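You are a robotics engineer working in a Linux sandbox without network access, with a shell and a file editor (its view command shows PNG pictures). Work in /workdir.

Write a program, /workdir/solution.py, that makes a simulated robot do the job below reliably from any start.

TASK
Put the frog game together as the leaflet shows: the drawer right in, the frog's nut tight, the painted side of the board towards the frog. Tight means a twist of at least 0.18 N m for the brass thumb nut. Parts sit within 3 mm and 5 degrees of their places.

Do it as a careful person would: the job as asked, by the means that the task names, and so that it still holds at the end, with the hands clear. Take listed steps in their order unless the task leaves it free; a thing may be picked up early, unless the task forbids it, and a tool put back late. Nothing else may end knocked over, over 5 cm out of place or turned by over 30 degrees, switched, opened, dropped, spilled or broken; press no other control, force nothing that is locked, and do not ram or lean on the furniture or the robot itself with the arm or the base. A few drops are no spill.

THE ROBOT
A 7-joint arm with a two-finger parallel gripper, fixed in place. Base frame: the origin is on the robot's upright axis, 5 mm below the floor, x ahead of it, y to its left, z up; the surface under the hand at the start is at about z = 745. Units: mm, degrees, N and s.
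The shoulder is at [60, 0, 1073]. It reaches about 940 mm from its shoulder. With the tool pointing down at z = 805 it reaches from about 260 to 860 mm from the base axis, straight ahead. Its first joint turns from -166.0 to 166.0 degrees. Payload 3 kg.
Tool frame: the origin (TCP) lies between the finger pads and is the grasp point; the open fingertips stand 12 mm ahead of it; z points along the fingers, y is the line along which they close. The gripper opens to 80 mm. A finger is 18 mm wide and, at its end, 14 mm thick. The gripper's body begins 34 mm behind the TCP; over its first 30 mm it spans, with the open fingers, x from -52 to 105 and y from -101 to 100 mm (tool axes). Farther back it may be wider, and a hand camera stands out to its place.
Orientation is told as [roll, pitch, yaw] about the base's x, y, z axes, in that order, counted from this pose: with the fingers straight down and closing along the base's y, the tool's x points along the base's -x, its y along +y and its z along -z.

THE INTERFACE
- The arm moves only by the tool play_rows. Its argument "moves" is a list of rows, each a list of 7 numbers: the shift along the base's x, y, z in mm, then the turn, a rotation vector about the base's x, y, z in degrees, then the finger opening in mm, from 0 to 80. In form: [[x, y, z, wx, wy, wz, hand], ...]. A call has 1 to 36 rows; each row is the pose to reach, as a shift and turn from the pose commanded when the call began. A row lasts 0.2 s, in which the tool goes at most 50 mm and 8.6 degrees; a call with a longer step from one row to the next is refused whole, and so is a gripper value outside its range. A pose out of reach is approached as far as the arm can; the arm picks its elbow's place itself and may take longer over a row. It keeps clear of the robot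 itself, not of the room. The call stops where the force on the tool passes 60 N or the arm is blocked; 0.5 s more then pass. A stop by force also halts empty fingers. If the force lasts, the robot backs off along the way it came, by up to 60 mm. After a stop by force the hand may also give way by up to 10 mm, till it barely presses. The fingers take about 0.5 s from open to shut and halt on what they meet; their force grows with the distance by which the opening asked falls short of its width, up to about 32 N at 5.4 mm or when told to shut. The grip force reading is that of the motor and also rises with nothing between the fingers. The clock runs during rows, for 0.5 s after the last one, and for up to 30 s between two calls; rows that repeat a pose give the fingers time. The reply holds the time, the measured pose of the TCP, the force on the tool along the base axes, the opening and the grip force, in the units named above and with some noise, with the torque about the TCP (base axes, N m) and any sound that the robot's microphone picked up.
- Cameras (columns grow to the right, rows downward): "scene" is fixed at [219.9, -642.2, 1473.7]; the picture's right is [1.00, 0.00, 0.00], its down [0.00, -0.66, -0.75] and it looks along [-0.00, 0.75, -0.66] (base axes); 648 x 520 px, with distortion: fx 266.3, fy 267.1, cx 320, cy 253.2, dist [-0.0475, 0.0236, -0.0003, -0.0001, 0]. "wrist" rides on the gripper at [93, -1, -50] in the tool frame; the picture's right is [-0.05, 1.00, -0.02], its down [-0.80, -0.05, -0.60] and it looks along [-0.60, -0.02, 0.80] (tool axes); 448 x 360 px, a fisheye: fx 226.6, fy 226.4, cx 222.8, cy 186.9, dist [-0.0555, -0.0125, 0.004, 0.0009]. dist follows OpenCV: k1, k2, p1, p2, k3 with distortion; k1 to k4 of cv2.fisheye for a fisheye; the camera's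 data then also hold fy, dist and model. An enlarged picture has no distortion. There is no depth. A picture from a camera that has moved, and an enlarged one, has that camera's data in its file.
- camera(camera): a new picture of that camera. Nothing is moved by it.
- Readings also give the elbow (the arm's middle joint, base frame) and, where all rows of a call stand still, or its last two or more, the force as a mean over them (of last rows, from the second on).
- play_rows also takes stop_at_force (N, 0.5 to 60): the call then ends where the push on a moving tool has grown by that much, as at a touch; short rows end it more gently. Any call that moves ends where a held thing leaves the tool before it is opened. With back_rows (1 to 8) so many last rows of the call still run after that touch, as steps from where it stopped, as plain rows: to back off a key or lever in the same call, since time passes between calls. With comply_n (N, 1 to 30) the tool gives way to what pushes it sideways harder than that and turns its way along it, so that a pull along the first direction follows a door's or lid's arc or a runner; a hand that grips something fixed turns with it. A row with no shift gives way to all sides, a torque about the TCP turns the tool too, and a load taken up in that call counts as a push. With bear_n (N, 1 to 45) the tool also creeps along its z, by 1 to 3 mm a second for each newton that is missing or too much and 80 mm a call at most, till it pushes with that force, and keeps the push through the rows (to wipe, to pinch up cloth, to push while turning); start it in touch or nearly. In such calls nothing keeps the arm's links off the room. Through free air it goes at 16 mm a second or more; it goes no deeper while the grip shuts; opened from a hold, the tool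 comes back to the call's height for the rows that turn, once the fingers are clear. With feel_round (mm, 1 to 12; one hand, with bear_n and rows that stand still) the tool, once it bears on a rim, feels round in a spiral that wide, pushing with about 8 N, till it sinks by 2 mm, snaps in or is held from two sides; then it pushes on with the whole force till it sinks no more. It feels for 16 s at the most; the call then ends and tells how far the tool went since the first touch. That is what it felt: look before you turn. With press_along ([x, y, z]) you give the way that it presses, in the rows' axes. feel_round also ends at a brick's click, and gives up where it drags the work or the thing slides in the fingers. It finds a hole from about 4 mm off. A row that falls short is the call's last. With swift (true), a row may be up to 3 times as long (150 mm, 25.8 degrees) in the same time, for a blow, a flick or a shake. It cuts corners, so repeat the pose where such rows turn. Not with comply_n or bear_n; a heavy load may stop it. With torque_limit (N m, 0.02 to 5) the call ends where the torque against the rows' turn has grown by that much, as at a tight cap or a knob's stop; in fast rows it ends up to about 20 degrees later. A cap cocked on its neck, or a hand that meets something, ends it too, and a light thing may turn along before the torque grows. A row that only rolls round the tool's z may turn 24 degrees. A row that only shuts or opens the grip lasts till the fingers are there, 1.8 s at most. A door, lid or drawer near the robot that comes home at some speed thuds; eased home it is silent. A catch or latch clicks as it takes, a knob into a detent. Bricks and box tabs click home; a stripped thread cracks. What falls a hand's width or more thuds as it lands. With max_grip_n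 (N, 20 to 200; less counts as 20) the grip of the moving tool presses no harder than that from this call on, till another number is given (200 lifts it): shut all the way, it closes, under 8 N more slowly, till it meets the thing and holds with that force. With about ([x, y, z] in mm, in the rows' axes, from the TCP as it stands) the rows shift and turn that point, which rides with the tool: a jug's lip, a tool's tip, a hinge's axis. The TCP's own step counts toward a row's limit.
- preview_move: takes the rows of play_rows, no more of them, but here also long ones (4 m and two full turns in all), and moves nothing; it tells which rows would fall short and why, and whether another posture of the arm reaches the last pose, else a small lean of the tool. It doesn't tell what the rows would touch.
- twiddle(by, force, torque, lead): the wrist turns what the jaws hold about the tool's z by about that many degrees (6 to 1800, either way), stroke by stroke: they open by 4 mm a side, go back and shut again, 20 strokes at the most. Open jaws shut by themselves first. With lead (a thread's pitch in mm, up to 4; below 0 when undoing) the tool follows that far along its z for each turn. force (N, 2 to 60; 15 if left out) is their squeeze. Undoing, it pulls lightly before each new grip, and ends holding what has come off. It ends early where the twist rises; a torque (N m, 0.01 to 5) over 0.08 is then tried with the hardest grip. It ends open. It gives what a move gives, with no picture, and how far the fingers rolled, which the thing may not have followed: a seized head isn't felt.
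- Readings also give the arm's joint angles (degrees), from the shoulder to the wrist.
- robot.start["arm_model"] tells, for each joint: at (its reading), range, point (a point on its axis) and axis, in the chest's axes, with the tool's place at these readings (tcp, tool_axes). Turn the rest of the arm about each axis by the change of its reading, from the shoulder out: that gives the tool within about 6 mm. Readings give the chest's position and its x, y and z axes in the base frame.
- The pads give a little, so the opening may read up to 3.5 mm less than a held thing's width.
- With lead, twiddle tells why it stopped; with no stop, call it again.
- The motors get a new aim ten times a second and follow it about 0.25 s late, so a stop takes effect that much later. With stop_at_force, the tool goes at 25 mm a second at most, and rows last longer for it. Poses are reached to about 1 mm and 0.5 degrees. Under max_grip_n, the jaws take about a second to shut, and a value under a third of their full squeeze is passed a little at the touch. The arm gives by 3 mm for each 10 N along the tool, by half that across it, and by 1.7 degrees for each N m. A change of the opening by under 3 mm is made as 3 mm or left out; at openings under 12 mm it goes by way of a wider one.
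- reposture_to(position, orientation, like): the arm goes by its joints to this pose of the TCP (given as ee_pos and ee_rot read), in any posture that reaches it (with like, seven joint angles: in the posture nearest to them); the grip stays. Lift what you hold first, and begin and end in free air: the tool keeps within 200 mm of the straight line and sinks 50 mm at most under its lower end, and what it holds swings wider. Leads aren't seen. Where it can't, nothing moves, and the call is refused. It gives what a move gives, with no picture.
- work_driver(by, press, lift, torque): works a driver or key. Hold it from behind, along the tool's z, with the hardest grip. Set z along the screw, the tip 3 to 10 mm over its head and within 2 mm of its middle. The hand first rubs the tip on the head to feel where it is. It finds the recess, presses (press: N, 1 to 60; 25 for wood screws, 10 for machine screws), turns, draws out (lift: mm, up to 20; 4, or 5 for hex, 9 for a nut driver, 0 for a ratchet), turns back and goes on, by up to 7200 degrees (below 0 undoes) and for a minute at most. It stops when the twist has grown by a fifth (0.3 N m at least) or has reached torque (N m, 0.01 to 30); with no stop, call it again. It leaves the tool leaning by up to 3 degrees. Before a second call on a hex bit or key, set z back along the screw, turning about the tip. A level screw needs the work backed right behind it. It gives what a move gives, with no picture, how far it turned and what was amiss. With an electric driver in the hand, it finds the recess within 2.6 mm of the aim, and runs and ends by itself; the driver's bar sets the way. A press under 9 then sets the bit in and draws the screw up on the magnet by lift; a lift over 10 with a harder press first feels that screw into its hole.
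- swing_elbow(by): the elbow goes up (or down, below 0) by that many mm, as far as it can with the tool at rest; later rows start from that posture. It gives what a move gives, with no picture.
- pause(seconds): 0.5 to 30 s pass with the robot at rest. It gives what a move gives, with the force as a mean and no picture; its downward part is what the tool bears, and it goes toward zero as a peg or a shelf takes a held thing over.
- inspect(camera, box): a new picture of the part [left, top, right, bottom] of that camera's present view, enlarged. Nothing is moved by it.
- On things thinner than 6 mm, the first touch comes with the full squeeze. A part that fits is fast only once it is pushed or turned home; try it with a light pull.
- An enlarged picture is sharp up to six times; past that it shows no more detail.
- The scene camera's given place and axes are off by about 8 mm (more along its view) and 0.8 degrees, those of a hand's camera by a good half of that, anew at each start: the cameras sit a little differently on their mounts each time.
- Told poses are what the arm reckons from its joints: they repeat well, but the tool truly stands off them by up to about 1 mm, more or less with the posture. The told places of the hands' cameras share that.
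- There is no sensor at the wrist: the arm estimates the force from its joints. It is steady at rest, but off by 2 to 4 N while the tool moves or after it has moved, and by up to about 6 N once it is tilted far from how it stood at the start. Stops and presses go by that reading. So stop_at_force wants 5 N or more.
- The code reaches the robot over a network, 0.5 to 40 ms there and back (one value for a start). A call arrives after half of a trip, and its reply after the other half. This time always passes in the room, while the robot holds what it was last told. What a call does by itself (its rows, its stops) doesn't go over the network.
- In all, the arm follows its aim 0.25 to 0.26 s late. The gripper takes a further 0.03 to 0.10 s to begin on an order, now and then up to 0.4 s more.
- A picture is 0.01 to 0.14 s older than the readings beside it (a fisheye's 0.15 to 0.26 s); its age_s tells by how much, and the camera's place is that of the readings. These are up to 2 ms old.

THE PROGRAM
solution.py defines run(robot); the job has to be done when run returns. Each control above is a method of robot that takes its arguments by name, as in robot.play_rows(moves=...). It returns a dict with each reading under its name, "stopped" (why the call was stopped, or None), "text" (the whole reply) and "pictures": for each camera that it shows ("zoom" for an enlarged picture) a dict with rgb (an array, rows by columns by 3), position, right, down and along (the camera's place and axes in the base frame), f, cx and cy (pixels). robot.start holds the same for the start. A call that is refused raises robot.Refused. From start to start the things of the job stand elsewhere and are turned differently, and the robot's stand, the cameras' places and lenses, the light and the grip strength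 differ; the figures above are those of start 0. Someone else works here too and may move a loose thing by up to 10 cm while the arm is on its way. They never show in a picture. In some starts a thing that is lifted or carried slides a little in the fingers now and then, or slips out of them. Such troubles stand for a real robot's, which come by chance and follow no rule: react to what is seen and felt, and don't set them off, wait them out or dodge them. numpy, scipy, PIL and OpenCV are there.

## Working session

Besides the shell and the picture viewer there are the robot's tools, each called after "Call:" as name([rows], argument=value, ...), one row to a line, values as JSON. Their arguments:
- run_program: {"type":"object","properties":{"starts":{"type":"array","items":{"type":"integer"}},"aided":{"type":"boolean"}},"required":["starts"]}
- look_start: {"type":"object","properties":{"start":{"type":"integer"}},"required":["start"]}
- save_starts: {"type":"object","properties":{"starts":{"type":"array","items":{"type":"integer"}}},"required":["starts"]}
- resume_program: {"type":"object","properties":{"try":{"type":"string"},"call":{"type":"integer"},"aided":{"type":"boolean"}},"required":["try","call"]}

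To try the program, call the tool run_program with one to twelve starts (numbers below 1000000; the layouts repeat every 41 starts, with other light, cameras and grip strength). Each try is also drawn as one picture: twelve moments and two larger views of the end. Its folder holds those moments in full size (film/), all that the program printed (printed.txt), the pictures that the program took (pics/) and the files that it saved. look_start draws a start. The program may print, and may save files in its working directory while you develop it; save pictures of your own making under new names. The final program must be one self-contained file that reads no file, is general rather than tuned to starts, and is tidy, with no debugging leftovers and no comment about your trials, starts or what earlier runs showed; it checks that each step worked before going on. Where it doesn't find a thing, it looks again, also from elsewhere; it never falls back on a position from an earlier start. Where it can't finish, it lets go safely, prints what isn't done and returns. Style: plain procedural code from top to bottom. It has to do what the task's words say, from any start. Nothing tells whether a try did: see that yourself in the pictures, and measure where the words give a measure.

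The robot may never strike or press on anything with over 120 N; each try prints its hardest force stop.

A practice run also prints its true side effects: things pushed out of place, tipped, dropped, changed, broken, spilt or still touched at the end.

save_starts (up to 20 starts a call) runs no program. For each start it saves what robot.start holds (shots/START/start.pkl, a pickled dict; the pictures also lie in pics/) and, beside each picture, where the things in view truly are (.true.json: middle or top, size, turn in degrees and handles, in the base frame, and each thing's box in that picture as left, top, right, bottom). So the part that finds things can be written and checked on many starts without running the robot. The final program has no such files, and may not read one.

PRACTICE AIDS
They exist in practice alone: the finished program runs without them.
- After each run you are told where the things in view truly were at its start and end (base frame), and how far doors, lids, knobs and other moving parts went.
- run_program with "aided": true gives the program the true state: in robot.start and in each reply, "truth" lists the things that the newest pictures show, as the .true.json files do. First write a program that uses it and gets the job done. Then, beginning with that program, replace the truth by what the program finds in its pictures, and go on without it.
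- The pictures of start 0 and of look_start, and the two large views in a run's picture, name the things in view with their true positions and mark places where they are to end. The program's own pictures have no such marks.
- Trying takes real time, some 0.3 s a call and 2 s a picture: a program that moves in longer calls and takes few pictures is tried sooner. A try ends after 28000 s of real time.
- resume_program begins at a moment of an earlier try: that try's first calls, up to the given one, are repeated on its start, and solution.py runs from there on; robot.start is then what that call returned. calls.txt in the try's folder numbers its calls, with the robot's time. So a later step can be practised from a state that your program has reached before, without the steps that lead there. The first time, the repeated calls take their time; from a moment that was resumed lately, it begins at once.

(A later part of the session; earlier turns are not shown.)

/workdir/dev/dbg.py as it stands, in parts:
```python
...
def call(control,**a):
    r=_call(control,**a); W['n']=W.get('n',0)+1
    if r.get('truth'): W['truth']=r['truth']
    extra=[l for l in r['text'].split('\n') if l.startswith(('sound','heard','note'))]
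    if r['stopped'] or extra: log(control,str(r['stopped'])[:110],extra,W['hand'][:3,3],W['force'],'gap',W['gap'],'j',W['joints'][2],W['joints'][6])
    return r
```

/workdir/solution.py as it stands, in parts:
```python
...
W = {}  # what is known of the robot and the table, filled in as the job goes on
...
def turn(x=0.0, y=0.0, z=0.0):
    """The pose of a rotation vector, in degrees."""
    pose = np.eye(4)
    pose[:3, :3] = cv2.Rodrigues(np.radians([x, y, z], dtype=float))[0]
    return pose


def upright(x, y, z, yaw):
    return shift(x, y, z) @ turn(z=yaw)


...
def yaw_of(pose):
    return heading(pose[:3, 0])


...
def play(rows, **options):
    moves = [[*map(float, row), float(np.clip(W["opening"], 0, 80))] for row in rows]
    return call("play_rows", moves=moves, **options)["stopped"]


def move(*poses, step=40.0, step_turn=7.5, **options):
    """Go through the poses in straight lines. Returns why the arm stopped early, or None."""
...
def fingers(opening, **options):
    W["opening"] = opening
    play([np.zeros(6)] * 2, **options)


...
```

Call:
run_program(starts=[15,17,18,19,20,21,22,23,24,25,26,27])

```text
start 15: the program ran to its end; ended at 850 s after 385 calls; force stops 0; side effects: none; picture: runs/022_start15/film.png
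truly, at the start (base frame, mm): frog game case middle [572.0, 231.0, 796.0], turned -87.0 degrees; scoring drawer middle [293.0, 459.0, 759.0], turned -11.0 degrees; green frog middle [524.0, -45.0, 766.0], turned -119.0 degrees; paddle wheel middle [512.0, 547.0, 750.0], turned 37.0 degrees; painted back board middle [772.0, -19.0, 802.0], turned 100.0 degrees; brass hoop middle [658.0, -23.0, 775.0], turned 120.0 degrees; brass hoop middle [703.0, -99.0, 775.0], turned 120.0 degrees; brass thumb nut middle [642.0, -120.0, 744.0], turned 6.0 degrees; drilled block middle [680.0, -61.0, 746.0], turned -60.0 degrees
truly, at the end (base frame, mm): frog game case middle [573.0, 230.0, 796.0], turned -88.0 degrees; scoring drawer middle [560.0, 229.0, 768.0], turned -88.0 degrees; green frog middle [589.0, 214.0, 834.0], turned -87.0 degrees; paddle wheel middle [528.0, 228.0, 833.0], turned -87.0 degrees; painted back board middle [639.0, 232.0, 864.0], turned -88.0 degrees; brass hoop middle [532.0, 150.0, 826.0], turned -87.0 degrees; brass hoop middle [525.0, 307.0, 826.0], turned -88.0 degrees; brass thumb nut middle [595.0, 170.0, 816.0], turned 154.0 degrees; leaflet middle [796.0, 343.0, 873.0], turned -58.0 degrees

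start 17: the program ran to its end; ended at 885 s after 441 calls; force stops 0; side effects: none; picture: runs/022_start17/film.png
truly, at the start (base frame, mm): frog game case middle [546.0, 375.0, 797.0], turned -27.0 degrees; scoring drawer middle [304.0, 538.0, 758.0], turned -139.0 degrees; green frog middle [605.0, 65.0, 766.0], turned 167.0 degrees; paddle wheel middle [407.0, 266.0, 749.0], turned -76.0 degrees; painted back board middle [796.0, 173.0, 803.0], turned 159.0 degrees; brass hoop middle [511.0, 117.0, 775.0], turned -88.0 degrees; brass hoop middle [507.0, 210.0, 775.0], turned -88.0 degrees; brass thumb nut middle [739.0, -2.0, 743.0], turned -128.0 degrees; drilled block middle [509.0, 163.0, 745.0], turned 92.0 degrees
truly, at the end (base frame, mm): frog game case middle [511.0, 421.0, 797.0], turned -57.0 degrees; scoring drawer middle [499.0, 414.0, 768.0], turned -57.0 degrees; green frog middle [534.0, 416.0, 837.0], turned -56.0 degrees; paddle wheel middle [472.0, 395.0, 835.0], turned -57.0 degrees; painted back board middle [568.0, 459.0, 868.0], turned -56.0 degrees; brass hoop middle [427.0, 464.0, 829.0], turned 124.0 degrees; brass hoop middle [518.0, 327.0, 829.0], turned -56.0 degrees; brass thumb nut middle [563.0, 379.0, 818.0], turned -146.0 degrees; leaflet middle [654.0, 598.0, 877.0], turned -41.0 degrees; drilled block middle [509.0, 164.0, 745.0], turned 92.0 degrees

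start 18: the program ran to its end; ended at 1242 s after 634 calls; force stops 0; side effects: none; picture: runs/022_start18/film.png
truly, at the start (base frame, mm): frog game case middle [518.0, 407.0, 804.0], turned -30.0 degrees; scoring drawer middle [237.0, 628.0, 767.0], turned 58.0 degrees; green frog middle [639.0, 156.0, 774.0], turned 130.0 degrees; paddle wheel middle [260.0, 447.0, 758.0], turned -5.0 degrees; painted back board middle [750.0, 278.0, 810.0], turned 146.0 degrees; brass hoop middle [488.0, 149.0, 783.0], turned 122.0 degrees; brass hoop middle [535.0, 74.0, 783.0], turned 122.0 degrees; brass thumb nut middle [675.0, 21.0, 752.0], turned 96.0 degrees
truly, at the end (base frame, mm): frog game case middle [488.0, 448.0, 804.0], turned -45.0 degrees; scoring drawer middle [478.0, 439.0, 776.0], turned -45.0 degrees; green frog middle [510.0, 448.0, 842.0], turned -45.0 degrees; paddle wheel middle [457.0, 416.0, 840.0], turned -45.0 degrees; painted back board middle [535.0, 495.0, 872.0], turned -45.0 degrees; brass hoop middle [512.0, 361.0, 834.0], turned 135.0 degrees; brass hoop middle [401.0, 473.0, 834.0], turned 134.0 degrees; brass thumb nut middle [545.0, 419.0, 824.0], turned -8.0 degrees; leaflet middle [647.0, 654.0, 869.0], turned -50.0 degrees; drilled block middle [512.0, 110.0, 754.0], turned -58.0 degrees

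start 19: the program ran to its end; ended at 2903 s after 1048 calls; force stops 0; side effects: none; picture: runs/022_start19/film.png
truly, at the start (base frame, mm): frog game case middle [387.0, 347.0, 806.0], turned -122.0 degrees; scoring drawer middle [80.0, 620.0, 770.0], turned -130.0 degrees; green frog middle [493.0, 166.0, 777.0], turned 144.0 degrees; paddle wheel middle [359.0, 632.0, 760.0], turned 29.0 degrees; painted back board middle [695.0, 402.0, 813.0], turned 5.0 degrees; brass hoop middle [584.0, 295.0, 786.0], turned 174.0 degrees; brass hoop middle [672.0, 286.0, 786.0], turned 174.0 degrees; brass thumb nut middle [620.0, 46.0, 755.0], turned 90.0 degrees
truly, at the end (base frame, mm): frog game case middle [397.0, 345.0, 806.0], turned -121.0 degrees; scoring drawer middle [384.0, 353.0, 779.0], turned -122.0 degrees; green frog middle [402.0, 322.0, 845.0], turned -122.0 degrees; paddle wheel middle [360.0, 369.0, 843.0], turned -122.0 degrees; painted back board middle [454.0, 311.0, 875.0], turned -122.0 degrees; brass hoop middle [318.0, 301.0, 837.0], turned -121.0 degrees; brass hoop middle [401.0, 435.0, 837.0], turned 58.0 degrees; brass thumb nut middle [382.0, 282.0, 827.0], turned -61.0 degrees; drilled block middle [628.0, 291.0, 757.0], turned -6.0 degrees; grooved block middle [683.0, 402.0, 761.0], turned 5.0 degrees
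Not done: board,

start 20: the program ran to its end; ended at 1295 s after 625 calls; force stops 0; side effects: none; picture: runs/022_start20/film.png
truly, at the start (base frame, mm): frog game case middle [503.0, 381.0, 803.0], turned -139.0 degrees; scoring drawer middle [267.0, 533.0, 763.0], turned 149.0 degrees; green frog middle [559.0, 174.0, 771.0], turned -105.0 degrees; paddle wheel middle [467.0, 544.0, 754.0], turned 61.0 degrees; painted back board middle [824.0, 221.0, 810.0], turned 138.0 degrees; brass hoop middle [705.0, 201.0, 781.0], turned 136.0 degrees; brass hoop middle [773.0, 134.0, 781.0], turned 136.0 degrees; brass thumb nut middle [645.0, 46.0, 747.0], turned 14.0 degrees
truly, at the end (base frame, mm): frog game case middle [473.0, 353.0, 803.0], turned -132.0 degrees; scoring drawer middle [462.0, 362.0, 773.0], turned -132.0 degrees; green frog middle [474.0, 329.0, 845.0], turned -132.0 degrees; paddle wheel middle [438.0, 385.0, 843.0], turned -132.0 degrees; painted back board middle [526.0, 304.0, 878.0], turned -132.0 degrees; brass hoop middle [381.0, 321.0, 836.0], turned -132.0 degrees; brass hoop middle [494.0, 449.0, 836.0], turned -132.0 degrees; brass thumb nut middle [445.0, 289.0, 825.0], turned 154.0 degrees; drilled block middle [739.0, 168.0, 749.0], turned -44.0 degrees; grooved block middle [824.0, 221.0, 754.0], turned -42.0 degrees
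Not done: board,

start 21: the program ran to its end; ended at 9723 s after 2219 calls; force stops 0; side effects: none; picture: runs/022_start21/film.png
truly, at the start (base frame, mm): frog game case middle [468.0, 303.0, 795.0], turned 59.0 degrees; scoring drawer middle [259.0, 607.0, 760.0], turned -152.0 degrees; green frog middle [546.0, 81.0, 767.0], turned 88.0 degrees; paddle wheel middle [399.0, 522.0, 752.0], turned 62.0 degrees; painted back board middle [799.0, 209.0, 801.0], turned 168.0 degrees; brass hoop middle [686.0, 166.0, 775.0], turned 159.0 degrees; brass hoop middle [764.0, 136.0, 775.0], turned 159.0 degrees; brass thumb nut middle [687.0, 28.0, 746.0], turned -52.0 degrees
truly, at the end (base frame, mm): frog game case middle [379.0, 313.0, 795.0], turned 111.0 degrees; scoring drawer middle [392.0, 317.0, 769.0], turned 110.0 degrees; green frog middle [360.0, 322.0, 831.0], turned 111.0 degrees; paddle wheel middle [399.0, 522.0, 752.0], turned 62.0 degrees; painted back board middle [799.0, 209.0, 801.0], turned 168.0 degrees; brass hoop middle [686.0, 166.0, 775.0], turned 159.0 degrees; brass hoop middle [764.0, 136.0, 775.0], turned 159.0 degrees; brass thumb nut middle [342.0, 361.0, 814.0], turned -27.0 degrees
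Not done: nut, wheel, first hoop, second hoop, board,

start 22: the program ran to its end; ended at 1252 s after 613 calls; force stops 0; side effects: none; picture: runs/022_start22/film.png
truly, at the start (base frame, mm): frog game case middle [445.0, 256.0, 800.0], turned 19.0 degrees; scoring drawer middle [206.0, 471.0, 762.0], turned 127.0 degrees; green frog middle [521.0, 17.0, 769.0], turned 46.0 degrees; paddle wheel middle [449.0, 524.0, 752.0], turned -24.0 degrees; painted back board middle [764.0, 157.0, 807.0], turned 158.0 degrees; brass hoop middle [597.0, 135.0, 779.0], turned 118.0 degrees; brass hoop middle [641.0, 54.0, 779.0], turned 118.0 degrees; brass thumb nut middle [647.0, -66.0, 746.0], turned -114.0 degrees
truly, at the end (base frame, mm): frog game case middle [475.0, 350.0, 800.0], turned -25.0 degrees; scoring drawer middle [470.0, 337.0, 771.0], turned -25.0 degrees; green frog middle [498.0, 357.0, 840.0], turned -26.0 degrees; paddle wheel middle [456.0, 308.0, 839.0], turned 155.0 degrees; painted back board middle [764.0, 157.0, 807.0], turned 158.0 degrees; brass hoop middle [529.0, 271.0, 832.0], turned 155.0 degrees; brass hoop middle [381.0, 343.0, 832.0], turned 155.0 degrees; brass thumb nut middle [542.0, 341.0, 821.0], turned -87.0 degrees
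Not done: second hoop, board,

start 23: the program ran to its end; ended at 1430 s after 641 calls; force stops 0; side effects: none; picture: runs/022_start23/film.png
truly, at the start (base frame, mm): frog game case middle [467.0, 403.0, 807.0], turned -132.0 degrees; scoring drawer middle [211.0, 590.0, 767.0], turned 22.0 degrees; green frog middle [556.0, 178.0, 774.0], turned 98.0 degrees; paddle wheel middle [367.0, 726.0, 757.0], turned -95.0 degrees; painted back board middle [717.0, 290.0, 814.0], turned 141.0 degrees; brass hoop middle [648.0, 232.0, 784.0], turned 139.0 degrees; brass hoop middle [721.0, 168.0, 784.0], turned 139.0 degrees; brass thumb nut middle [740.0, 75.0, 750.0], turned 59.0 degrees
truly, at the end (base frame, mm): frog game case middle [470.0, 399.0, 807.0], turned -132.0 degrees; scoring drawer middle [460.0, 410.0, 776.0], turned -132.0 degrees; green frog middle [472.0, 375.0, 849.0], turned -131.0 degrees; paddle wheel middle [435.0, 431.0, 847.0], turned 48.0 degrees; painted back board middle [717.0, 290.0, 814.0], turned 141.0 degrees; brass hoop middle [648.0, 231.0, 784.0], turned 139.0 degrees; brass hoop middle [723.0, 169.0, 784.0], turned 139.0 degrees; brass thumb nut middle [442.0, 335.0, 829.0], turned -177.0 degrees; grooved block middle [717.0, 290.0, 757.0], turned -39.0 degrees; drilled block middle [685.0, 199.0, 752.0], turned -41.0 degrees
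Not done: first hoop, second hoop, board,

start 24: the program ran to its end; ended at 1207 s after 583 calls; force stops 0; side effects: none; picture: runs/022_start24/film.png
truly, at the start (base frame, mm): frog game case middle [209.0, 445.0, 802.0], turned -33.0 degrees; scoring drawer middle [39.0, 660.0, 767.0], turned -72.0 degrees; green frog middle [542.0, 383.0, 774.0], turned 152.0 degrees; paddle wheel middle [300.0, 560.0, 758.0], turned 8.0 degrees; painted back board middle [619.0, 515.0, 808.0], turned 120.0 degrees; brass hoop middle [377.0, 282.0, 782.0], turned -98.0 degrees; brass hoop middle [388.0, 366.0, 782.0], turned -98.0 degrees; brass thumb nut middle [519.0, 248.0, 753.0], turned -34.0 degrees; drilled block middle [382.0, 324.0, 755.0], turned 82.0 degrees; grooved block middle [619.0, 515.0, 758.0], turned -60.0 degrees; leaflet middle [339.0, 795.0, 887.0], turned -34.0 degrees
truly, at the end (base frame, mm): frog game case middle [221.0, 468.0, 802.0], turned -54.0 degrees; scoring drawer middle [211.0, 459.0, 776.0], turned -54.0 degrees; green frog middle [242.0, 464.0, 839.0], turned -54.0 degrees; paddle wheel middle [186.0, 444.0, 837.0], turned -53.0 degrees; painted back board middle [272.0, 505.0, 867.0], turned -54.0 degrees; brass hoop middle [142.0, 503.0, 831.0], turned -54.0 degrees; brass hoop middle [231.0, 382.0, 831.0], turned -54.0 degrees; brass thumb nut middle [270.0, 432.0, 821.0], turned 5.0 degrees; drilled block middle [383.0, 323.0, 755.0], turned 83.0 degrees

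start 25: the program ran to its end; ended at 1087 s after 473 calls; force stops 0; side effects: none; picture: runs/022_start25/film.png
truly, at the start (base frame, mm): frog game case middle [619.0, 367.0, 805.0], turned -150.0 degrees; scoring drawer middle [349.0, 542.0, 767.0], turned 167.0 degrees; green frog middle [625.0, 86.0, 774.0], turned 150.0 degrees; paddle wheel middle [591.0, 509.0, 757.0], turned 167.0 degrees; painted back board middle [844.0, 225.0, 812.0], turned 134.0 degrees; brass hoop middle [703.0, 218.0, 783.0], turned 135.0 degrees; brass hoop middle [769.0, 154.0, 783.0], turned 135.0 degrees; brass thumb nut middle [723.0, -31.0, 751.0], turned 61.0 degrees
truly, at the end (base frame, mm): frog game case middle [566.0, 304.0, 805.0], turned -110.0 degrees; scoring drawer middle [553.0, 308.0, 776.0], turned -110.0 degrees; green frog middle [576.0, 282.0, 845.0], turned -110.0 degrees; paddle wheel middle [523.0, 320.0, 843.0], turned 70.0 degrees; painted back board middle [630.0, 279.0, 876.0], turned -110.0 degrees; brass hoop middle [495.0, 243.0, 836.0], turned -111.0 degrees; brass hoop middle [552.0, 397.0, 836.0], turned -110.0 degrees; brass thumb nut middle [563.0, 237.0, 826.0], turned -144.0 degrees; drilled block middle [735.0, 187.0, 753.0], turned -45.0 degrees

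start 26: the program ran to its end; ended at 9701 s after 2218 calls; force stops 0; side effects: none; picture: runs/022_start26/film.png
truly, at the start (base frame, mm): frog game case middle [572.0, 251.0, 795.0], turned -58.0 degrees; scoring drawer middle [310.0, 426.0, 761.0], turned -178.0 degrees; green frog middle [473.0, 74.0, 767.0], turned -58.0 degrees; paddle wheel middle [386.0, 146.0, 752.0], turned 180.0 degrees; painted back board middle [790.0, 71.0, 801.0], turned 130.0 degrees; brass hoop middle [620.0, 74.0, 775.0], turned 150.0 degrees; brass hoop middle [692.0, 32.0, 775.0], turned 150.0 degrees; brass thumb nut middle [575.0, -64.0, 746.0], turned -108.0 degrees
truly, at the end (base frame, mm): frog game case middle [520.0, 285.0, 795.0], turned -124.0 degrees; scoring drawer middle [509.0, 293.0, 769.0], turned -123.0 degrees; green frog middle [524.0, 264.0, 831.0], turned -124.0 degrees; paddle wheel middle [386.0, 146.0, 752.0], turned 180.0 degrees; painted back board middle [790.0, 71.0, 801.0], turned 130.0 degrees; brass hoop middle [620.0, 74.0, 775.0], turned 150.0 degrees; brass hoop middle [692.0, 32.0, 775.0], turned 150.0 degrees; brass thumb nut middle [504.0, 227.0, 814.0], turned 15.0 degrees
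Not done: nut, wheel, first hoop, second hoop, board,

start 27: the program ran to its end; ended at 812 s after 379 calls; force stops 0; side effects: none; picture: runs/022_start27/film.png
truly, at the start (base frame, mm): frog game case middle [695.0, 314.0, 789.0], turned -68.0 degrees; scoring drawer middle [492.0, 594.0, 753.0], turned -141.0 degrees; green frog middle [599.0, 47.0, 760.0], turned -19.0 degrees; paddle wheel middle [465.0, 192.0, 744.0], turned 147.0 degrees; painted back board middle [883.0, 29.0, 795.0], turned 124.0 degrees; brass hoop middle [757.0, -24.0, 769.0], turned 83.0 degrees; brass hoop middle [746.0, -111.0, 769.0], turned 83.0 degrees; brass thumb nut middle [697.0, -99.0, 738.0], turned -132.0 degrees
truly, at the end (base frame, mm): frog game case middle [701.0, 315.0, 789.0], turned -67.0 degrees; scoring drawer middle [689.0, 310.0, 762.0], turned -67.0 degrees; green frog middle [532.0, 35.0, 750.0], turned -156.0 degrees; paddle wheel middle [375.0, 417.0, 744.0], turned 121.0 degrees; painted back board middle [883.0, 29.0, 795.0], turned 124.0 degrees; brass hoop middle [757.0, -24.0, 769.0], turned 83.0 degrees; brass hoop middle [746.0, -111.0, 769.0], turned 83.0 degrees; brass thumb nut middle [697.0, -99.0, 738.0], turned -132.0 degrees; drilled block middle [752.0, -67.0, 740.0], turned -97.0 degrees; grooved block middle [883.0, 29.0, 744.0], turned -56.0 degrees
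Not done: frog, nut, wheel, first hoop, second hoop, board,
```

```bash
cd /workdir; python3 dev/lg.py 022_start15 022_start17 022_start18 022_start24 022_start25 | cut -c1-150
```

```text
== 022_start15
[52] [-3.7 2.4 4.8 -0.0 -0.1 -0.07] 0.99 737.87 0.31 0.15 0.73 0.62 0.84 0.69 0.80
[52] room 5.65 5.65 5.65
[86] pushed -0.4 [-11.3 -0.7 -0.9]
[90] 090_look_case [0.0 2.0 -0.4 -0. 0. 0.07] 0.97
[114] SLID 0.53 0.81
[114] 114_held_frog [3.2 -0.1 -2.2 -0.0 3.2 -0.41] 0.81
[243] twiddled 7.0 [0.6 0.4 0.5 0.0 0.1 -19.2] time_s: 635.1|ee_pos: [595.2, 171.5, 827.5]|ee_rot: [0.0, 0.2, 103.3]|wrist_force: [0.2, -0.3, -0.5]|me
[245] twiddled 7.1 [0.1 0.7 0.4 0.0 0.0 -15.3] time_s: 648.9|ee_pos: [595.2, 170.9, 827.4]|ee_rot: [0.0, 0.1, 107.2]|wrist_force: [0.2, 0.7, 1.0]|mean
[288] 288_look_first_hoop [-0.0 0.6 0. -0. -0. -0.47] 0.47
[323] 323_look_second_hoop [0.4 -0.1 0. -0. 0. -1.48] 0.45
[367] SLID 0.72 0.91
[373] SLID 0.79 0.93
== 022_start17
[52] [0.9 0.2 3.6 0.1 0.4 -0.06] 1.03 736.94 0.37 0.15 0.85 0.69 0.81 0.57 0.75
[52] room 70.18 36.88 8346.10
[52] aside wheel 16 (10, ([428.0, 142.5, 750.3, -0., -0., -90.]))
[73] room 48.18 14.88 8345.55
[73] slide 7 0.00
[87] room 14.42 14.42 14.42
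[128] 128_look_case [-1.2 5.7 0.1 -0. -0. -0.29] 0.94
[133] 133_look_frog [1.7 -0.3 -0. 0. 0. 0.78] 0.50
[147] SLID 0.58 0.89
[147] 147_held_frog [1.8 -0.0 -2.9 -0.0 1.5 -0.28] 0.89
[168] sits frog 0.68 1.51 -0.07 False
[193] lowered nut (0, 0) [0.6 -0.6 14.4 -0.2 -0.1 -0.1]
[201] lowered nut (0, 0) [0.0 -0.6 14.2 0.2 -0.0 -0.15]
[208] lowered nut (1.2, 0) [1.6 0.2 14.1 -0.1 -0.0 0.17]
[218] lowered nut (-1.2, 0) [-0.9 -0.8 8.0 0.0 -0.0 0.04]
[422] SLID 0.28 0.53
[422] 422_held_board [3.1 0.0 -5.1 0. -0.8 0.04] 0.53
[428] SLID 0.38 0.90
[428] 428_held_board [-4.1 -0.0 3.9 0.0 0.2 -0.] 0.90
== 022_start18
[52] [-1.8 0.1 1.9 -0.4 -0.3 -0.25] 0.99 744.42 0.46 0.20 0.80 0.74 0.82 0.66 0.82
[52] room 28.19 0.10 4938.14
[52] slide 5 0.00
[66] room 0.01 0.01 0.01
[107] 107_look_case [-0.4 2.9 0.2 0. 0. -0.2] 0.93
[109] sits drawer 0.93 1.64 -0.03 False
[144] sits frog 0.56 1.73 -0.03 False
[262] twiddled 7.5 [-0.0 0.5 -0.1 0.0 -0.0 -11.3] time_s: 680.2|ee_pos: [543.9, 418.8, 833.9]|ee_rot: [0.0, 0.0, 153.5]|wrist_force: [-0.5, -0.4, 1.2]
[264] twiddled 7.6 [0.4 0.3 0.2 0.0 -0.0 -10.7] time_s: 693.1|ee_pos: [543.5, 419.1, 834.3]|ee_rot: [0.0, 0.0, 154.1]|wrist_force: [1.3, -1.4, -0.6]|m
[297] lowered wheel (0, 0) [0.1 1.9 -0.4 -0.0 0.3 -0.15]
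[322] SLID 0.54 0.84
[357] SLID 0.47 0.86
[391] SLID 0.39 0.53
[391] 391_held_board [-2.6 -0.0 1. 0. 1.8 0.02] 0.53
[397] SLID 0.87 0.98
[397] 397_held_board [2.6 0.0 -0.9 -0. -2.1 -0.] 0.98
[411] AMISS board
[432] again [0.2 -0.2 0.2 -0. 0. -0.22] 0.71
[468] AMISS board
[489] again [-0.4 0.3 0.3 -0.0 -0.0 -0.06] 0.71
[524] AMISS board
[545] again [-0.2 0.0 0.2 -0.0 0. -0.11] 0.72
[580] AMISS board
[601] again [0.0 -0.0 0.3 -0.0 0.0 -0.25] 0.70
== 022_start24
[52] [-3.4 -0.1 -5.2 0.2 0.2 -0.23] 0.94 745.44 0.45 0.12 0.89 0.70 0.81 0.66 0.84
[52] room 45.12 17.97 1125.23
[52] aside wheel 16 (14, ([347.4, 545.7, 757.7, 0., 0., -60.]))
[71] room 36.08 8.50 1123.55
[71] slide 5 180.00
[84] room 8.59 8.59 8.59
[127] 127_look_case [0.2 2.4 -0.1 0. -0. 0.08] 0.93
[165] sits frog 0.62 1.50 -0.05 False
[192] lowered nut (0, 0) [0.7 -0.1 9.8 0.3 -0.2 0.29]
[293] twiddled 7.5 [0.4 0.2 -0.2 0.0 0.1 -17.2] time_s: 823.2|ee_pos: [269.6, 433.4, 831.5]|ee_rot: [0.0, 0.2, 139.4]|wrist_force: [-1.6, 0.7, 0.3]|me
[295] twiddled 7.6 [0.2 0.7 0.0 0.0 0.0 -17.8] time_s: 837.2|ee_pos: [269.6, 432.9, 831.8]|ee_rot: [0.0, 0.1, 138.8]|wrist_force: [0.2, 1.7, 0.3]|mean
[321] SLID 0.60 0.97
[321] 321_held_wheel [-2.4 0.0 2.3 0.0 0.0 -0.38] 0.97
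[328] lowered wheel (0, 0) [-0.1 -0.4 3.4 0.3 0.1 0.1]
[352] 352_look_first_hoop [4.4 0.1 -0. 0. -0. -1.09] 0.61
[397] 397_held_second_hoop [0.4 0.3 0.3 0.0 0.6 1.87] 0.72
[410] lowered second hoop (0, 0) [-0.3 0.6 8.3 -0.1 -0.0 -0.04]
[419] lowered second hoop (0, 0) [-0.0 -0.2 7.8 0.0 -0.0 0.17]
[429] lowered second hoop (1.2, 0) [-0.0 1.2 9.9 0.1 0.0 -0.08]
[436] lowered second hoop (-1.2, 0) [0.2 -0.4 8.2 0.1 -0.0 0.16]
[443] lowered second hoop (0, 1) [-0.4 -0.6 6.9 -0.2 0.0 0.6]
[450] lowered second hoop (0, -1) [-0.0 -0.6 8.1 -0.0 0.0 0.19]
[460] lowered second hoop (2.5, 0) [-0.4 2.4 10.8 -0.1 -0.0 -0.18]
[470] lowered second hoop (-2.5, 0) [0.6 -1.8 10.3 0.0 0.0 0.11]
[470] AMISS second hoop
[473] play_rows row 8: TOUCH [387.8 365.2 795.9] [-0.1 1. 1.] gap 49.20 j 137.40 -156.50
[497] again [0.7 -1.0 -0.3 -0.0 -0. 0.29] 0.82
[519] 519_held_second_hoop [0.2 -0.4 0.1 -0.0 0.1 -2.88] 0.68
[524] lowered second hoop (0, 0) [0.2 0.7 9.8 0.3 -0.1 0.03]
[531] lowered second hoop (0, 0) [-0.5 -0.1 8.0 -0.1 0.2 0.11]
[540] lowered second hoop (1.2, 0) [-0.1 -0.1 0.3 -0.2 -0.0 0.1]
[562] SLID 0.73 0.94
[568] SLID 0.41 0.70
[568] 568_held_board [-1.6 0. 2.2 -0. 0.2 -0.01] 0.70
== 022_start25
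[52] [0.3 7.6 8.9 0.0 0.0 0.08] 1.02 744.19 0.50 0.20 0.81 0.73 0.83 0.64 0.55
[52] room 52.03 11.67 1732.97
[52] slide 23 180.00
[59] play_rows row 33: the held thing left the tool; the commanded pose is now the measured one [] [563.9 385.8 828.3] [-0.4 0.3 1.8] gap 0.00 j 28.80
[59] slid row 33: the held thing left the tool; the commanded pose is now the measured one 0.0 [-0.4 0.3 1.8] [-0.0 -0.0 -0.14]
[65] 065_look_case [-1.4 2.7 -0.1 0. -0. -9.5] 0.98
[65] AMISS drawer
[86] again [0.1 -0.9 0.1 0.0 0. -0.01] 0.88
[86] room 5.82 5.82 5.82
[96] 096_look_drawer [-10.3 12.3 0. -0. 0. -0.35] 0.05
[96] AMISS drawer
[118] again [0.4 -0.4 -0.0 -0.0 0.0 0.08] 0.91
[118] room 6.11 6.11 6.11
[139] SLID 0.55 0.82
[155] pushed -1.9 [-8.1 3.1 -0.8]
[159] 159_look_case [0.8 3.4 -0.2 -0. -0. -0.] 0.95
[161] sits drawer 0.92 1.65 -0.01 False
[197] sits frog 0.53 1.90 -0.28 False
[301] twiddled 6.3 [0.2 0.1 0.1 0. -0.0 -18.1] time_s: 786.9|ee_pos: [564.3, 237.6, 837.0]|ee_rot: [0.0, 0.0, 81.6]|wrist_force: [-1.0, 1.1, -0.6]|mea
[305] twiddled 6.6 [-0.1 0.5 0.0 0. -0.0 -18.9] time_s: 810.6|ee_pos: [564.0, 237.2, 836.9]|ee_rot: [0.0, 0.0, 80.8]|wrist_force: [-1.6, 1.4, 0.6]|mea
[313] twiddled 7.3 [-0.1 0.9 0.5 0. -0.0 -20.0] time_s: 861.7|ee_pos: [563.6, 237.1, 837.4]|ee_rot: [0.0, 0.0, 79.7]|wrist_force: [-1.2, 3.0, 1.0]|mea
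[315] twiddled 7.5 [0.4 0.6 0.0 0. -0.0 -20.3] time_s: 875.6|ee_pos: [563.8, 237.7, 836.9]|ee_rot: [0.0, 0.0, 79.4]|wrist_force: [-1.2, 1.8, -0.2]|mea
[359] 359_look_first_hoop [-0.4 0.2 -0. -0. -0. 0.59] 0.44
[395] 395_look_second_hoop [-0.2 -0.1 0. -0. -0. 0.06] 0.45
[420] lowered second hoop (0, 0) [-0.5 0.1 8.8 0.0 0.0 -0.17]
```

```bash
cd /workdir && for s in 21 26; do python3 dev/lg.py -a 022_start$s | grep -A12 "plan nut" | head -24 | cut -c1-220; done; grep -n twiddle runs/022_start21/calls.txt | sed -n '1,3p;28,36p' | cut -c1-200
```

```text
[141] plan nut 7.4 (([0., 0., 17.1, 0., 0., 75.]), (0.0))
[144] 144_look_nut [0.2 0.5 0. 0. -0. 2.99] 0.99
[147] 147_look_nut [-0.3 0.3 0. 0. 0. 0.71] 1.00
[154] grip nut 22.0 22.5 [-0.2 -0.0 -0.1 0. -0. -0.27]
[158] 158_held_nut [1.0 0.2 0.1 0.0 -0.3 -0.07] 0.82
[160] 160_look_case [-0.7 -0.2 -0. -0. -0. -0.04] 0.97
[164] 164_held_nut [0.3 0.0 0.0 0. -0.2 -0.05] 0.74
[166] 166_look_case [0.1 0.1 0.3 -0. -0. -0.04] 0.94
[171] play_rows row 5: TOUCH [364.7 339.2 835.1] [0.1 2. 0.7] gap 22.00 j 28.70 -75.10
[171] lowered nut (0, 0) [0.3 -0.2 10.3 -0.1 0.1 -0.15]
[174] 174_held_nut [0.1 0.0 0.0 0. -0.3 -0.01] 0.76
[176] 176_look_case [-0.0 -0.0 -0.0 -0. -0. 0.] 0.93
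[181] play_rows row 5: TOUCH [364.9 338.6 834.9] [0.5 0.5 0.5] gap 22.00 j 28.60 -74.90
[143] plan nut 7.6 (([0., 0., 17.0, 0., 0., -75.]), (180.0))
[146] 146_look_nut [0.7 0.0 -0. -0. -0. 0.56] 0.98
[149] 149_look_nut [0.4 -0.2 0. -0. -0. -1.42] 1.00
[156] grip nut 21.7 22.3 [0.5 0.2 0.2 -0.2 0.2 0.03]
[160] 160_held_nut [0.8 -0.1 0.0 -0. -0.2 -0.13] 0.85
[162] 162_look_case [0.0 0.9 -0.2 0. -0. -0.12] 0.90
[166] 166_held_nut [0.2 0.1 0.0 0. -0.1 0.13] 0.70
[168] 168_look_case [0.0 -0.0 0.0 0. -0. -0.04] 0.75
[173] play_rows row 6: TOUCH [511.6 239.6 832.9] [-2.5 0.2 2.3] gap 21.70 j -1.30 -64.70
[173] lowered nut (0, 0) [1.6 0.2 9.7 0.0 -0.0 -0.16]
[176] 176_held_nut [0.7 -0.1 0.0 -0. -0.2 -0.17] 0.66
[178] 178_look_case [-0.6 -0.2 0.0 0. -0. 0.01] 0.78
[183] play_rows row 5: TOUCH [510.6 237.7 834.] [-2.5 -0.1 0.7] gap 21.70 j -1.30 -64.70
192:192 321.8 s twiddle
194:194 330.3 s twiddle
196:196 339.1 s twiddle
246:246 552.5 s twiddle
248:248 561.6 s twiddle
250:250 570.1 s twiddle
252:252 578.6 s twiddle
254:254 587.1 s twiddle
256:256 595.6 s twiddle
258:258 604.2 s twiddle
260:260 612.7 s twiddle
262:262 621.2 s twiddle
```

```bash
cd /workdir && for s in 21 26 25 18; do echo == $s; grep -E "twiddle " runs/022_start$s/log.txt | sed -E 's/ +/ /g' | head -8 | cut -c1-190; done; grep -E "lowered nut|twiddled" runs/022_start21/log.txt | head -5 | cut -c1-250; grep -c "twiddle " runs/022_start2[16]/log.txt; for s in 15 17 18 19 20 22 23 24 25; do echo $s $(grep "twiddled" runs/022_start$s/log.txt | cut -d' ' -f3) $(grep "lowered nut" runs/022_start$s/log.txt | tail -1 | sed 's/.*\[//'); done
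```

```text
== 21
[411] twiddle the twist at the wrist rose to the torque asked for [] [360.6 342.8 825.3] [-0.1 -0.1 0.9] gap 35.00 j 24.30 -13.00
[909] twiddle the twist at the wrist rose to the torque asked for [] [356.7 348.6 824.9] [ 0.1 -0.2 0.4] gap 36.30 j 32.30 -53.00
[1044] twiddle the twist at the wrist rose to the torque asked for [] [356.9 348.5 824.1] [-0.1 -0.9 1.8] gap 36.30 j 32.00 -52.00
[1687] twiddle the twist at the wrist rose to the torque asked for [] [348.4 354.7 824.5] [0.5 0.3 0.6] gap 35.30 j 29.70 -37.40
[1808] twiddle the twist at the wrist rose to the torque asked for [] [348.2 355.4 824.5] [ 0.4 -1.5 1. ] gap 35.30 j 35.10 -63.60
== 26
[283] twiddle the twist at the wrist rose to the torque asked for [] [510.4 238.6 823.7] [-2. 1.4 1.1] gap 35.00 j 18.10 -32.60
[404] twiddle the twist at the wrist rose to the torque asked for [] [510.4 237.9 823.3] [-0.8 -0.4 2.8] gap 35.10 j 15.60 -19.60
[414] twiddle the twist at the wrist rose to the torque asked for [] [510.9 238.1 823.5] [-3. 0.4 0.3] gap 35.10 j 15.80 -19.80
[658] twiddle the twist at the wrist rose to the torque asked for [] [509.8 236.7 823.3] [-1.7 2. -0.4] gap 35.10 j 14.40 -14.20
[668] twiddle the twist at the wrist rose to the torque asked for [] [510.1 236.7 823.8] [-2. 1.9 1.3] gap 35.10 j 14.20 -13.40
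[801] twiddle the twist at the wrist rose to the torque asked for [] [508.2 236.6 823.7] [-2.8 1.2 0.6] gap 36.10 j 18.70 -35.20
[912] twiddle the twist at the wrist rose to the torque asked for [] [508.5 235.4 824. ] [-1.3 0.2 0.9] gap 35.10 j 13.30 -8.50
[924] twiddle the twist at the wrist rose to the torque asked for [] [508.2 234.3 823.2] [-3.2 0.5 0.1] gap 36.00 j 18.60 -34.70
== 25
[295] twiddle the twist at the wrist rose to the torque asked for [] [563.6 236.6 837.2] [-1.6 1.5 1.2] gap 38.30 j 19.50 -48.60
[301] twiddle the twist at the wrist rose to the torque asked for [] [564.3 237.6 837. ] [-1. 1.1 -0.6] gap 39.40 j 19.20 -45.90
[305] twiddle the twist at the wrist rose to the torque asked for [] [564. 237.2 836.9] [-1.6 1.4 0.6] gap 39.40 j 19.10 -45.20
[313] twiddle the twist at the wrist rose to the torque asked for [] [563.6 237.1 837.4] [-1.2 3. 1. ] gap 39.40 j 19.00 -44.10
[315] twiddle the twist at the wrist rose to the torque asked for [] [563.8 237.7 836.9] [-1.2 1.8 -0.2] gap 39.40 j 19.00 -43.90
== 18
[262] twiddle the twist at the wrist rose to the torque asked for [] [543.9 418.8 833.9] [-0.5 -0.4 1.2] gap 37.40 j 31.90 -94.20
[264] twiddle the twist at the wrist rose to the torque asked for [] [543.5 419.1 834.3] [ 1.3 -1.4 -0.6] gap 37.40 j 32.10 -94.70
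[171] lowered nut (0, 0) [ 0.37 -0.2  10.39 -0.17  0.12 -0.15]
[181] lowered nut (0, 0) [-0.12 -0.05 10.26 -0.03  0.08  0.13]
[191] lowered nut (1.2, 0) [ 1.47  1.05  5.42  0.13  0.02 -0.27]
[192] twiddled 0.00 [  0.27  -0.69   5.15  -0.33   0.7  -60.12] time_s: 321.8|ee_pos: [364.0, 340.0, 830.0]|ee_rot: [-0.6, 0.4, 76.5]|wrist_force: [0.3, 1.7, 1.5]|mean force: [0.34, 1.7, 1.51]|wrist_torque: [-0.19,
[311] twiddled 0.00 [  0.14   0.24   1.51  -0.05  -0.07 -60.02] time_s: 812.9|ee_pos: [361.7, 341.4, 826.0]|ee_rot: [0.0, -0.1, 77.0]|wrist_force: [0.6, 1.3, 1.2]|mean force: [0.56, 1.24, 0.98]|wrist_torque: [0.01,
runs/022_start21/log.txt:5
runs/022_start26/log.txt:11
15 0.00 7.00 7.17 0.16 0.59 7.27 0.03 -0.17 -0.04]
17 0.00 6.00 6.17 -0.98 -0.86 8.01 0.06 -0.04 0.04]
18 0.00 7.50 7.67 1.08 0.78 7.28 0.33 -0.13 -0.29]
19 0.00 7.67 0.00 7.50 0.00 7.67 7.83 0.59 0.53 4.62 0.04 0.33 -0.27]
20 0.00 5.33 5.50 -0.01 -0.16 5.51 -0.04 0.1 -0.14]
22 0.00 7.17 7.33 0.44 0. 7.66 -0.1 0.19 0.2 ]
23 0.00 7.67 8.33 8.67 8.83 0.71 0.05 6.28 0. -0.17 -0.25]
24 0.00 5.83 7.50 7.67 0.46 0.59 5.13 -0.21 0.18 0.15]
25 0.00 5.83 6.33 6.67 7.33 7.50 0.04 0.02 6.36 0.12 0.2 -0.23]
```

```bash
cd /workdir && sed -n '296,302p' runs/022_start21/calls.txt; cat src/*.py dev/dbg.py > solution.py; cat >> solution.py <<'P'
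def run(robot):
    W.update(robot=robot,opening=35); call('pause',seconds=.5)
    start=W['hand']@turn(z=60); start=upright(*start[:3,3],yaw_of(start))
    def short(r): return '|'.join(l for l in r['text'].split('\n') if not l.startswith(('joint','elbow','chest','ee_pos','wrist_force','mean f')))
    for by,f,t in ((60,20,.28),(60,20,.21),(60,60,.28),(60,60,.21),(60,10,.28),(30,60,.28)):
        move(start,step_turn=8); t0=W['torque'][2]; r=call('twiddle',by=by,force=f,torque=t,lead=1.); print(by,f,t,t0,round(yaw_of(start)-yaw_of(W['hand'])),short(r))
    for rep in range(2):
        W['opening']=35; move(start,step_turn=8); o=[W['torque'][2]]; fingers(0); o.append(W['torque'][2])
        for i in range(10): play([[0,0,0,0,0,-1.5],[0,0,0,0,0,-3]]); o.append((round(yaw_of(start)-yaw_of(W['hand']),1),W['torque'][2]))
        fingers(35); o.append((round(yaw_of(start)-yaw_of(W['hand']),1),W['torque'][2])); print(str(o).replace('np.float64',''))
    for lim in (.2,.3):
        W['opening']=35; move(start,step_turn=8); fingers(0); s=move(start@turn(z=-40),step_turn=2,torque_limit=lim); print(s,yaw_of(start)-yaw_of(W['hand']),W['torque']); fingers(35); print(W['torque'])
P
```

```text
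296 776.9 s twiddle
297 779.0 s play_rows
298 786.9 s twiddle
299 788.1 s play_rows
300 789.4 s play_rows
301 790.8 s play_rows
302 795.6 s play_rows
```

Call:
resume_program(try="022_start21", call=296)

```text
start 21: the program ran to its end; ended at 884 s after 47 calls; force stops 0; side effects: the hand isn't clear of rana frog; picture: runs/023_start21/film.png
truly, at the start (base frame, mm): frog game case middle [468.0, 303.0, 795.0], turned 59.0 degrees; scoring drawer middle [259.0, 607.0, 760.0], turned -152.0 degrees; green frog middle [546.0, 81.0, 767.0], turned 88.0 degrees; paddle wheel middle [399.0, 522.0, 752.0], turned 62.0 degrees; painted back board middle [799.0, 209.0, 801.0], turned 168.0 degrees; brass hoop middle [686.0, 166.0, 775.0], turned 159.0 degrees; brass hoop middle [764.0, 136.0, 775.0], turned 159.0 degrees; brass thumb nut middle [687.0, 28.0, 746.0], turned -52.0 degrees
truly, at the end (base frame, mm): frog game case middle [395.0, 291.0, 795.0], turned 107.0 degrees; scoring drawer middle [407.0, 295.0, 769.0], turned 107.0 degrees; green frog middle [376.0, 301.0, 831.0], turned 108.0 degrees; paddle wheel middle [399.0, 522.0, 752.0], turned 62.0 degrees; painted back board middle [799.0, 209.0, 801.0], turned 168.0 degrees; brass hoop middle [686.0, 166.0, 775.0], turned 159.0 degrees; brass hoop middle [764.0, 136.0, 775.0], turned 159.0 degrees; brass thumb nut middle [360.0, 341.0, 814.0], turned -6.0 degrees; leaflet middle [707.0, 561.0, 879.0], turned -37.0 degrees; drilled block middle [725.0, 151.0, 748.0], turned -21.0 degrees
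60 20 0.28 0.15 60 time_s: 787.6|ee_rot: [0.0, 0.0, 76.4]|wrist_torque: [-0.11, 0.11, 0.05]|finger_gap: 35.6|grasp_force: 0.0|fingers rolled: 60.0|strokes: 1
60 20 0.21 0.2 60 time_s: 797.4|ee_rot: [0.0, -0.1, 76.8]|wrist_torque: [-0.14, -0.03, 0.0]|finger_gap: 35.6|grasp_force: 0.0|fingers rolled: 60.0|strokes: 1
60 60 0.28 0.2 8 time_s: 811.5|ee_rot: [0.0, 0.0, 128.9]|wrist_torque: [-0.08, -0.05, 0.13]|finger_gap: 35.0|grasp_force: 0.0|fingers rolled: 2.0|strokes: 2|stopped: the twist at the wrist rose to the torque asked for
60 60 0.21 0.15 4 time_s: 823.7|ee_rot: [0.0, 0.0, 132.7]|wrist_torque: [-0.22, 0.01, 0.1]|finger_gap: 35.0|grasp_force: 0.0|fingers rolled: 2.0|strokes: 2|stopped: the twist at the wrist rose to the torque asked for
60 10 0.28 0.16 60 time_s: 832.3|ee_rot: [0.0, -0.2, 76.7]|wrist_torque: [-0.4, 0.21, 0.05]|finger_gap: 35.3|grasp_force: 0.0|fingers rolled: 60.0|strokes: 1
30 60 0.28 0.16 6 time_s: 846.1|ee_rot: [0.0, 0.0, 130.7]|wrist_torque: [-0.18, 0.23, 0.21]|finger_gap: 35.0|grasp_force: 0.0|fingers rolled: 1.0|strokes: 2|stopped: the twist at the wrist rose to the torque asked for
[(0.21), (0.11), ((2.8), (0.41)), ((5.5), (0.48)), ((8.2), (0.65)), ((11.1), (0.46)), ((14.4), (0.46)), ((17.4), (0.37)), ((20.8), (0.29)), ((23.6), (0.28)), ((26.9), (0.21)), ((30.0), (0.09)), ((30.1), (0.07))]
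[(0.11), (0.02), ((2.9), (0.06)), ((5.7), (0.18)), ((8.2), (0.35)), ((11.3), (0.33)), ((14.3), (0.39)), ((17.4), (0.38)), ((20.6), (0.36)), ((23.5), (0.36)), ((26.7), (0.34)), ((29.6), (0.21)), ((29.7), (0.12))]
stopped in row 5: the torque grew by the amount asked; the commanded pose is now the measured one 8.800340087769285 [-0.05 -0.03  0.14]
[-0.17  0.08  0.18]
stopped in row 5: the torque grew by the amount asked; the commanded pose is now the measured one 8.200340087769263 [-0.1  -0.07  0.02]
[-0.13  0.03  0.13]
```

```bash
cd /workdir; for s in 22 23; do python3 dev/lg.py 022_start$s | grep -v twiddled | cut -c1-130 | head -32; done;  grep -h "sits board" runs/022_start{18,19,20,15,17,24,25}/log.txt | cut -d' ' -f1,4- | tr '\n' ';'
```

```text
== 022_start22
[52] [2.9 1.0 4.9 0.0 0.0 0.16] 1.03 738.98 0.38 0.19 0.74 0.72 0.86 0.68 0.81
[52] room 34.90 3.06 3494.69
[52] slide 10 0.00
[66] room 3.47 3.47 3.47
[109] 109_look_case [0.5 3.7 -0.1 -0. 0. 0.02] 0.95
[174] lowered nut (0, 0) [0.2 0.2 11.0 -0.0 0.1 -0.26]
[184] lowered nut (0, 0) [0.4 0. 7.6 -0.1 0.1 0.2]
[328] SLID 0.47 0.86
[377] lowered second hoop (0, 0) [-0.2 -0.6 10.7 0.1 -0.0 -0.07]
[387] lowered second hoop (0, 0) [-0.0 -0.1 9.1 -0.1 0.2 0.09]
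[397] lowered second hoop (1.2, 0) [-0.3 -1.1 11.2 -0.1 0.2 0.03]
[406] lowered second hoop (-1.2, 0) [0.3 0.5 0.7 0.2 -0.2 -0.15]
[414] sits second hoop 0.17 1.21 -0.03 False
[419] sits second hoop 0.13 0.41 0.04 False
[424] sits second hoop 0.11 1.02 -0.12 False
[424] AMISS second hoop
[445] again [0.9 -0.4 0.5 -0.0 0.0 -0.15] 0.78
[445] fallen second hoop 0.08
[448] 448_look_second_hoop [0.1 5.8 0. -0. -0. 2.69] 0.35
[448] AMISS second hoop
[469] again [-0.7 0.3 -0. -0. -0. 0.12] 0.76
[469] fallen second hoop 0.08
[472] 472_look_second_hoop [0.5 5.9 0. -0. -0. 3.09] 0.35
[472] AMISS second hoop
[493] again [0.4 -0.0 0. 0. 0. -0.04] 0.78
[493] fallen second hoop 0.08
[496] 496_look_second_hoop [0.2 5.9 0. -0. -0. 2.91] 0.36
[496] AMISS second hoop
[517] again [0.4 -0.3 0. 0. 0. -0.1] 0.79
[517] fallen second hoop 0.08
[520] 520_look_second_hoop [0.4 5.6 0. -0. -0. 2.46] 0.36
== 022_start23
[52] [1.6 -2.9 -0.5 0.1 -0.1 0.08] 1.09 741.54 0.56 0.18 0.84 0.70 0.78 0.72 0.59
[52] room 0.25 0.25 0.25
[92] pushed -1.7 [-2.8 4.6 -1.5]
[97] 097_look_case [0.1 2.5 0.2 -0. 0. -0.25] 0.97
[99] sits drawer 0.93 1.63 -0.04 False
[116] 116_held_frog [0.4 0.1 0.0 0.1 -0.4 -1.59] 0.87
[135] sits frog 0.52 1.89 -0.07 False
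[146] grip nut 0.0 26.0 [-0.2 0.2 -0.1 0.1 0.2 0.15] BAD
[146] AMISS nut
[167] again [0.3 0.3 -0.1 0.0 -0.0 0.07] 0.80
[195] lowered nut (0, 0) [0.0 -0.2 11.8 -0.0 -0.1 0.18]
[205] lowered nut (0, 0) [0.1 -0.1 11.6 0.0 -0.2 -0.1]
[215] lowered nut (1.2, 0) [2.2 1.1 10.0 0.0 -0.4 -0.02]
[225] lowered nut (-1.2, 0) [-0.9 -0.8 11.3 -0.0 -0.0 -0.18]
[232] lowered nut (0, 1) [-1. 1.0 11.4 0.0 -0.0 0.47]
[242] lowered nut (0, -1) [0.5 -1.1 11.2 -0.0 0.0 -0.27]
[249] lowered nut (2.5, 0) [2.5 0.9 11.2 -0. -0. 0.18]
[256] lowered nut (-2.5, 0) [-2.1 -1.0 11.0 -0. -0.0 0.02]
[256] AMISS nut
[283] again [-0.0 -0.8 -0.4 -0.0 0. 0.25] 0.82
[298] SLID 0.70 0.93
[298] 298_held_nut [-1.0 -0.4 1.1 -0.0 -2.1 -0.66] 0.93
[448] lowered wheel (0, 0) [-0.1 2.0 -1.0 -0.0 -0.1 -0.03]
[471] play_rows row 5: the held thing left the tool; the commanded pose is now the measured one [] [718.7 178.6 947.6] [1.5 1.1 0.
[471] AMISS first hoop
[492] again [-0.0 -0.6 0.1 -0.0 -0. 0.11] 0.76
[492] fallen first hoop 0.08
[492] AMISS first hoop
[513] again [0.3 0.0 -0. 0. -0. 0.08] 0.75
[513] fallen first hoop 0.08
[513] AMISS first hoop
[411] 0.60 0.66 -0.00 -0.00;[468] 0.58 0.16 -0.02 -0.16;[524] 0.59 0.45 -0.06 -0.00;[580] 0.61 0.52 -0.03 -0.16;[634] 0.61 0.76 -0.04 0.00;[699] 0.60 0.50 -0.03 -0.01;[751] 0.60 0.09 0.10 -0.16;[816] 0.69 0.90 0.07 -0.01;[868] 0.69 0.47 0.10 -0.16;[922] 0.85 0.94 -0.05 -0.01;[976] 0.73 0.53 -0.04 -0.16;[1027] 0.83 0.64 -0.04 -0.01;[434] 0.78 1.03 -0.02 -0.01;[385] 0.79 1.00 -0.08 0.01;[441] 0.81 0.10 0.19 0.02;[583] 0.65 0.25 0.04 0.00;[473] 0.82 0.48 0.03 0.00;
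```

```bash
cd /workdir && cat dev/show.py && ls runs/022_start22/*sits_second* runs/022_start18/*sits_board* | head -5; python3 dev/show.py /tmp/a.png 3 450 runs/022_start18/411_sits_board.pkl runs/022_start18/468_sits_board.pkl runs/022_start22/414_sits_second_hoop.pkl runs/022_start22/419_sits_second_hoop.pkl runs/022_start24/397_held_second_hoop.pkl runs/022_start25/359_look_first_hoop.pkl
```

```text
# show.py out cols size pkls...  : draws dumps with their fitted outlines
exec(open('/workdir/dev/off.py').read())
ims=[]
for f in sys.argv[4:]:
    if f.endswith('png'): im=cv2.imread(f)[:,:,::-1].copy()
    else:
        reset(); p=load(f); im=p['rgb'].copy()
        for n,pose in p.get('things',()): draw(p,n,pose,im)
    s=int(sys.argv[3])/im.shape[1]; im=cv2.resize(im,None,fx=s,fy=s,interpolation=cv2.INTER_AREA if s<1 else cv2.INTER_CUBIC)
    cv2.putText(im,f.split('start')[-1][:-4],(3,12),0,0.4,(255,0,255),1); ims.append(im)
cam.W(sys.argv[1],cam.tile(ims,int(sys.argv[2])))
runs/022_start18/411_sits_board.pkl
runs/022_start18/468_sits_board.pkl
runs/022_start18/524_sits_board.pkl
runs/022_start18/580_sits_board.pkl
runs/022_start18/634_sits_board.pkl
```

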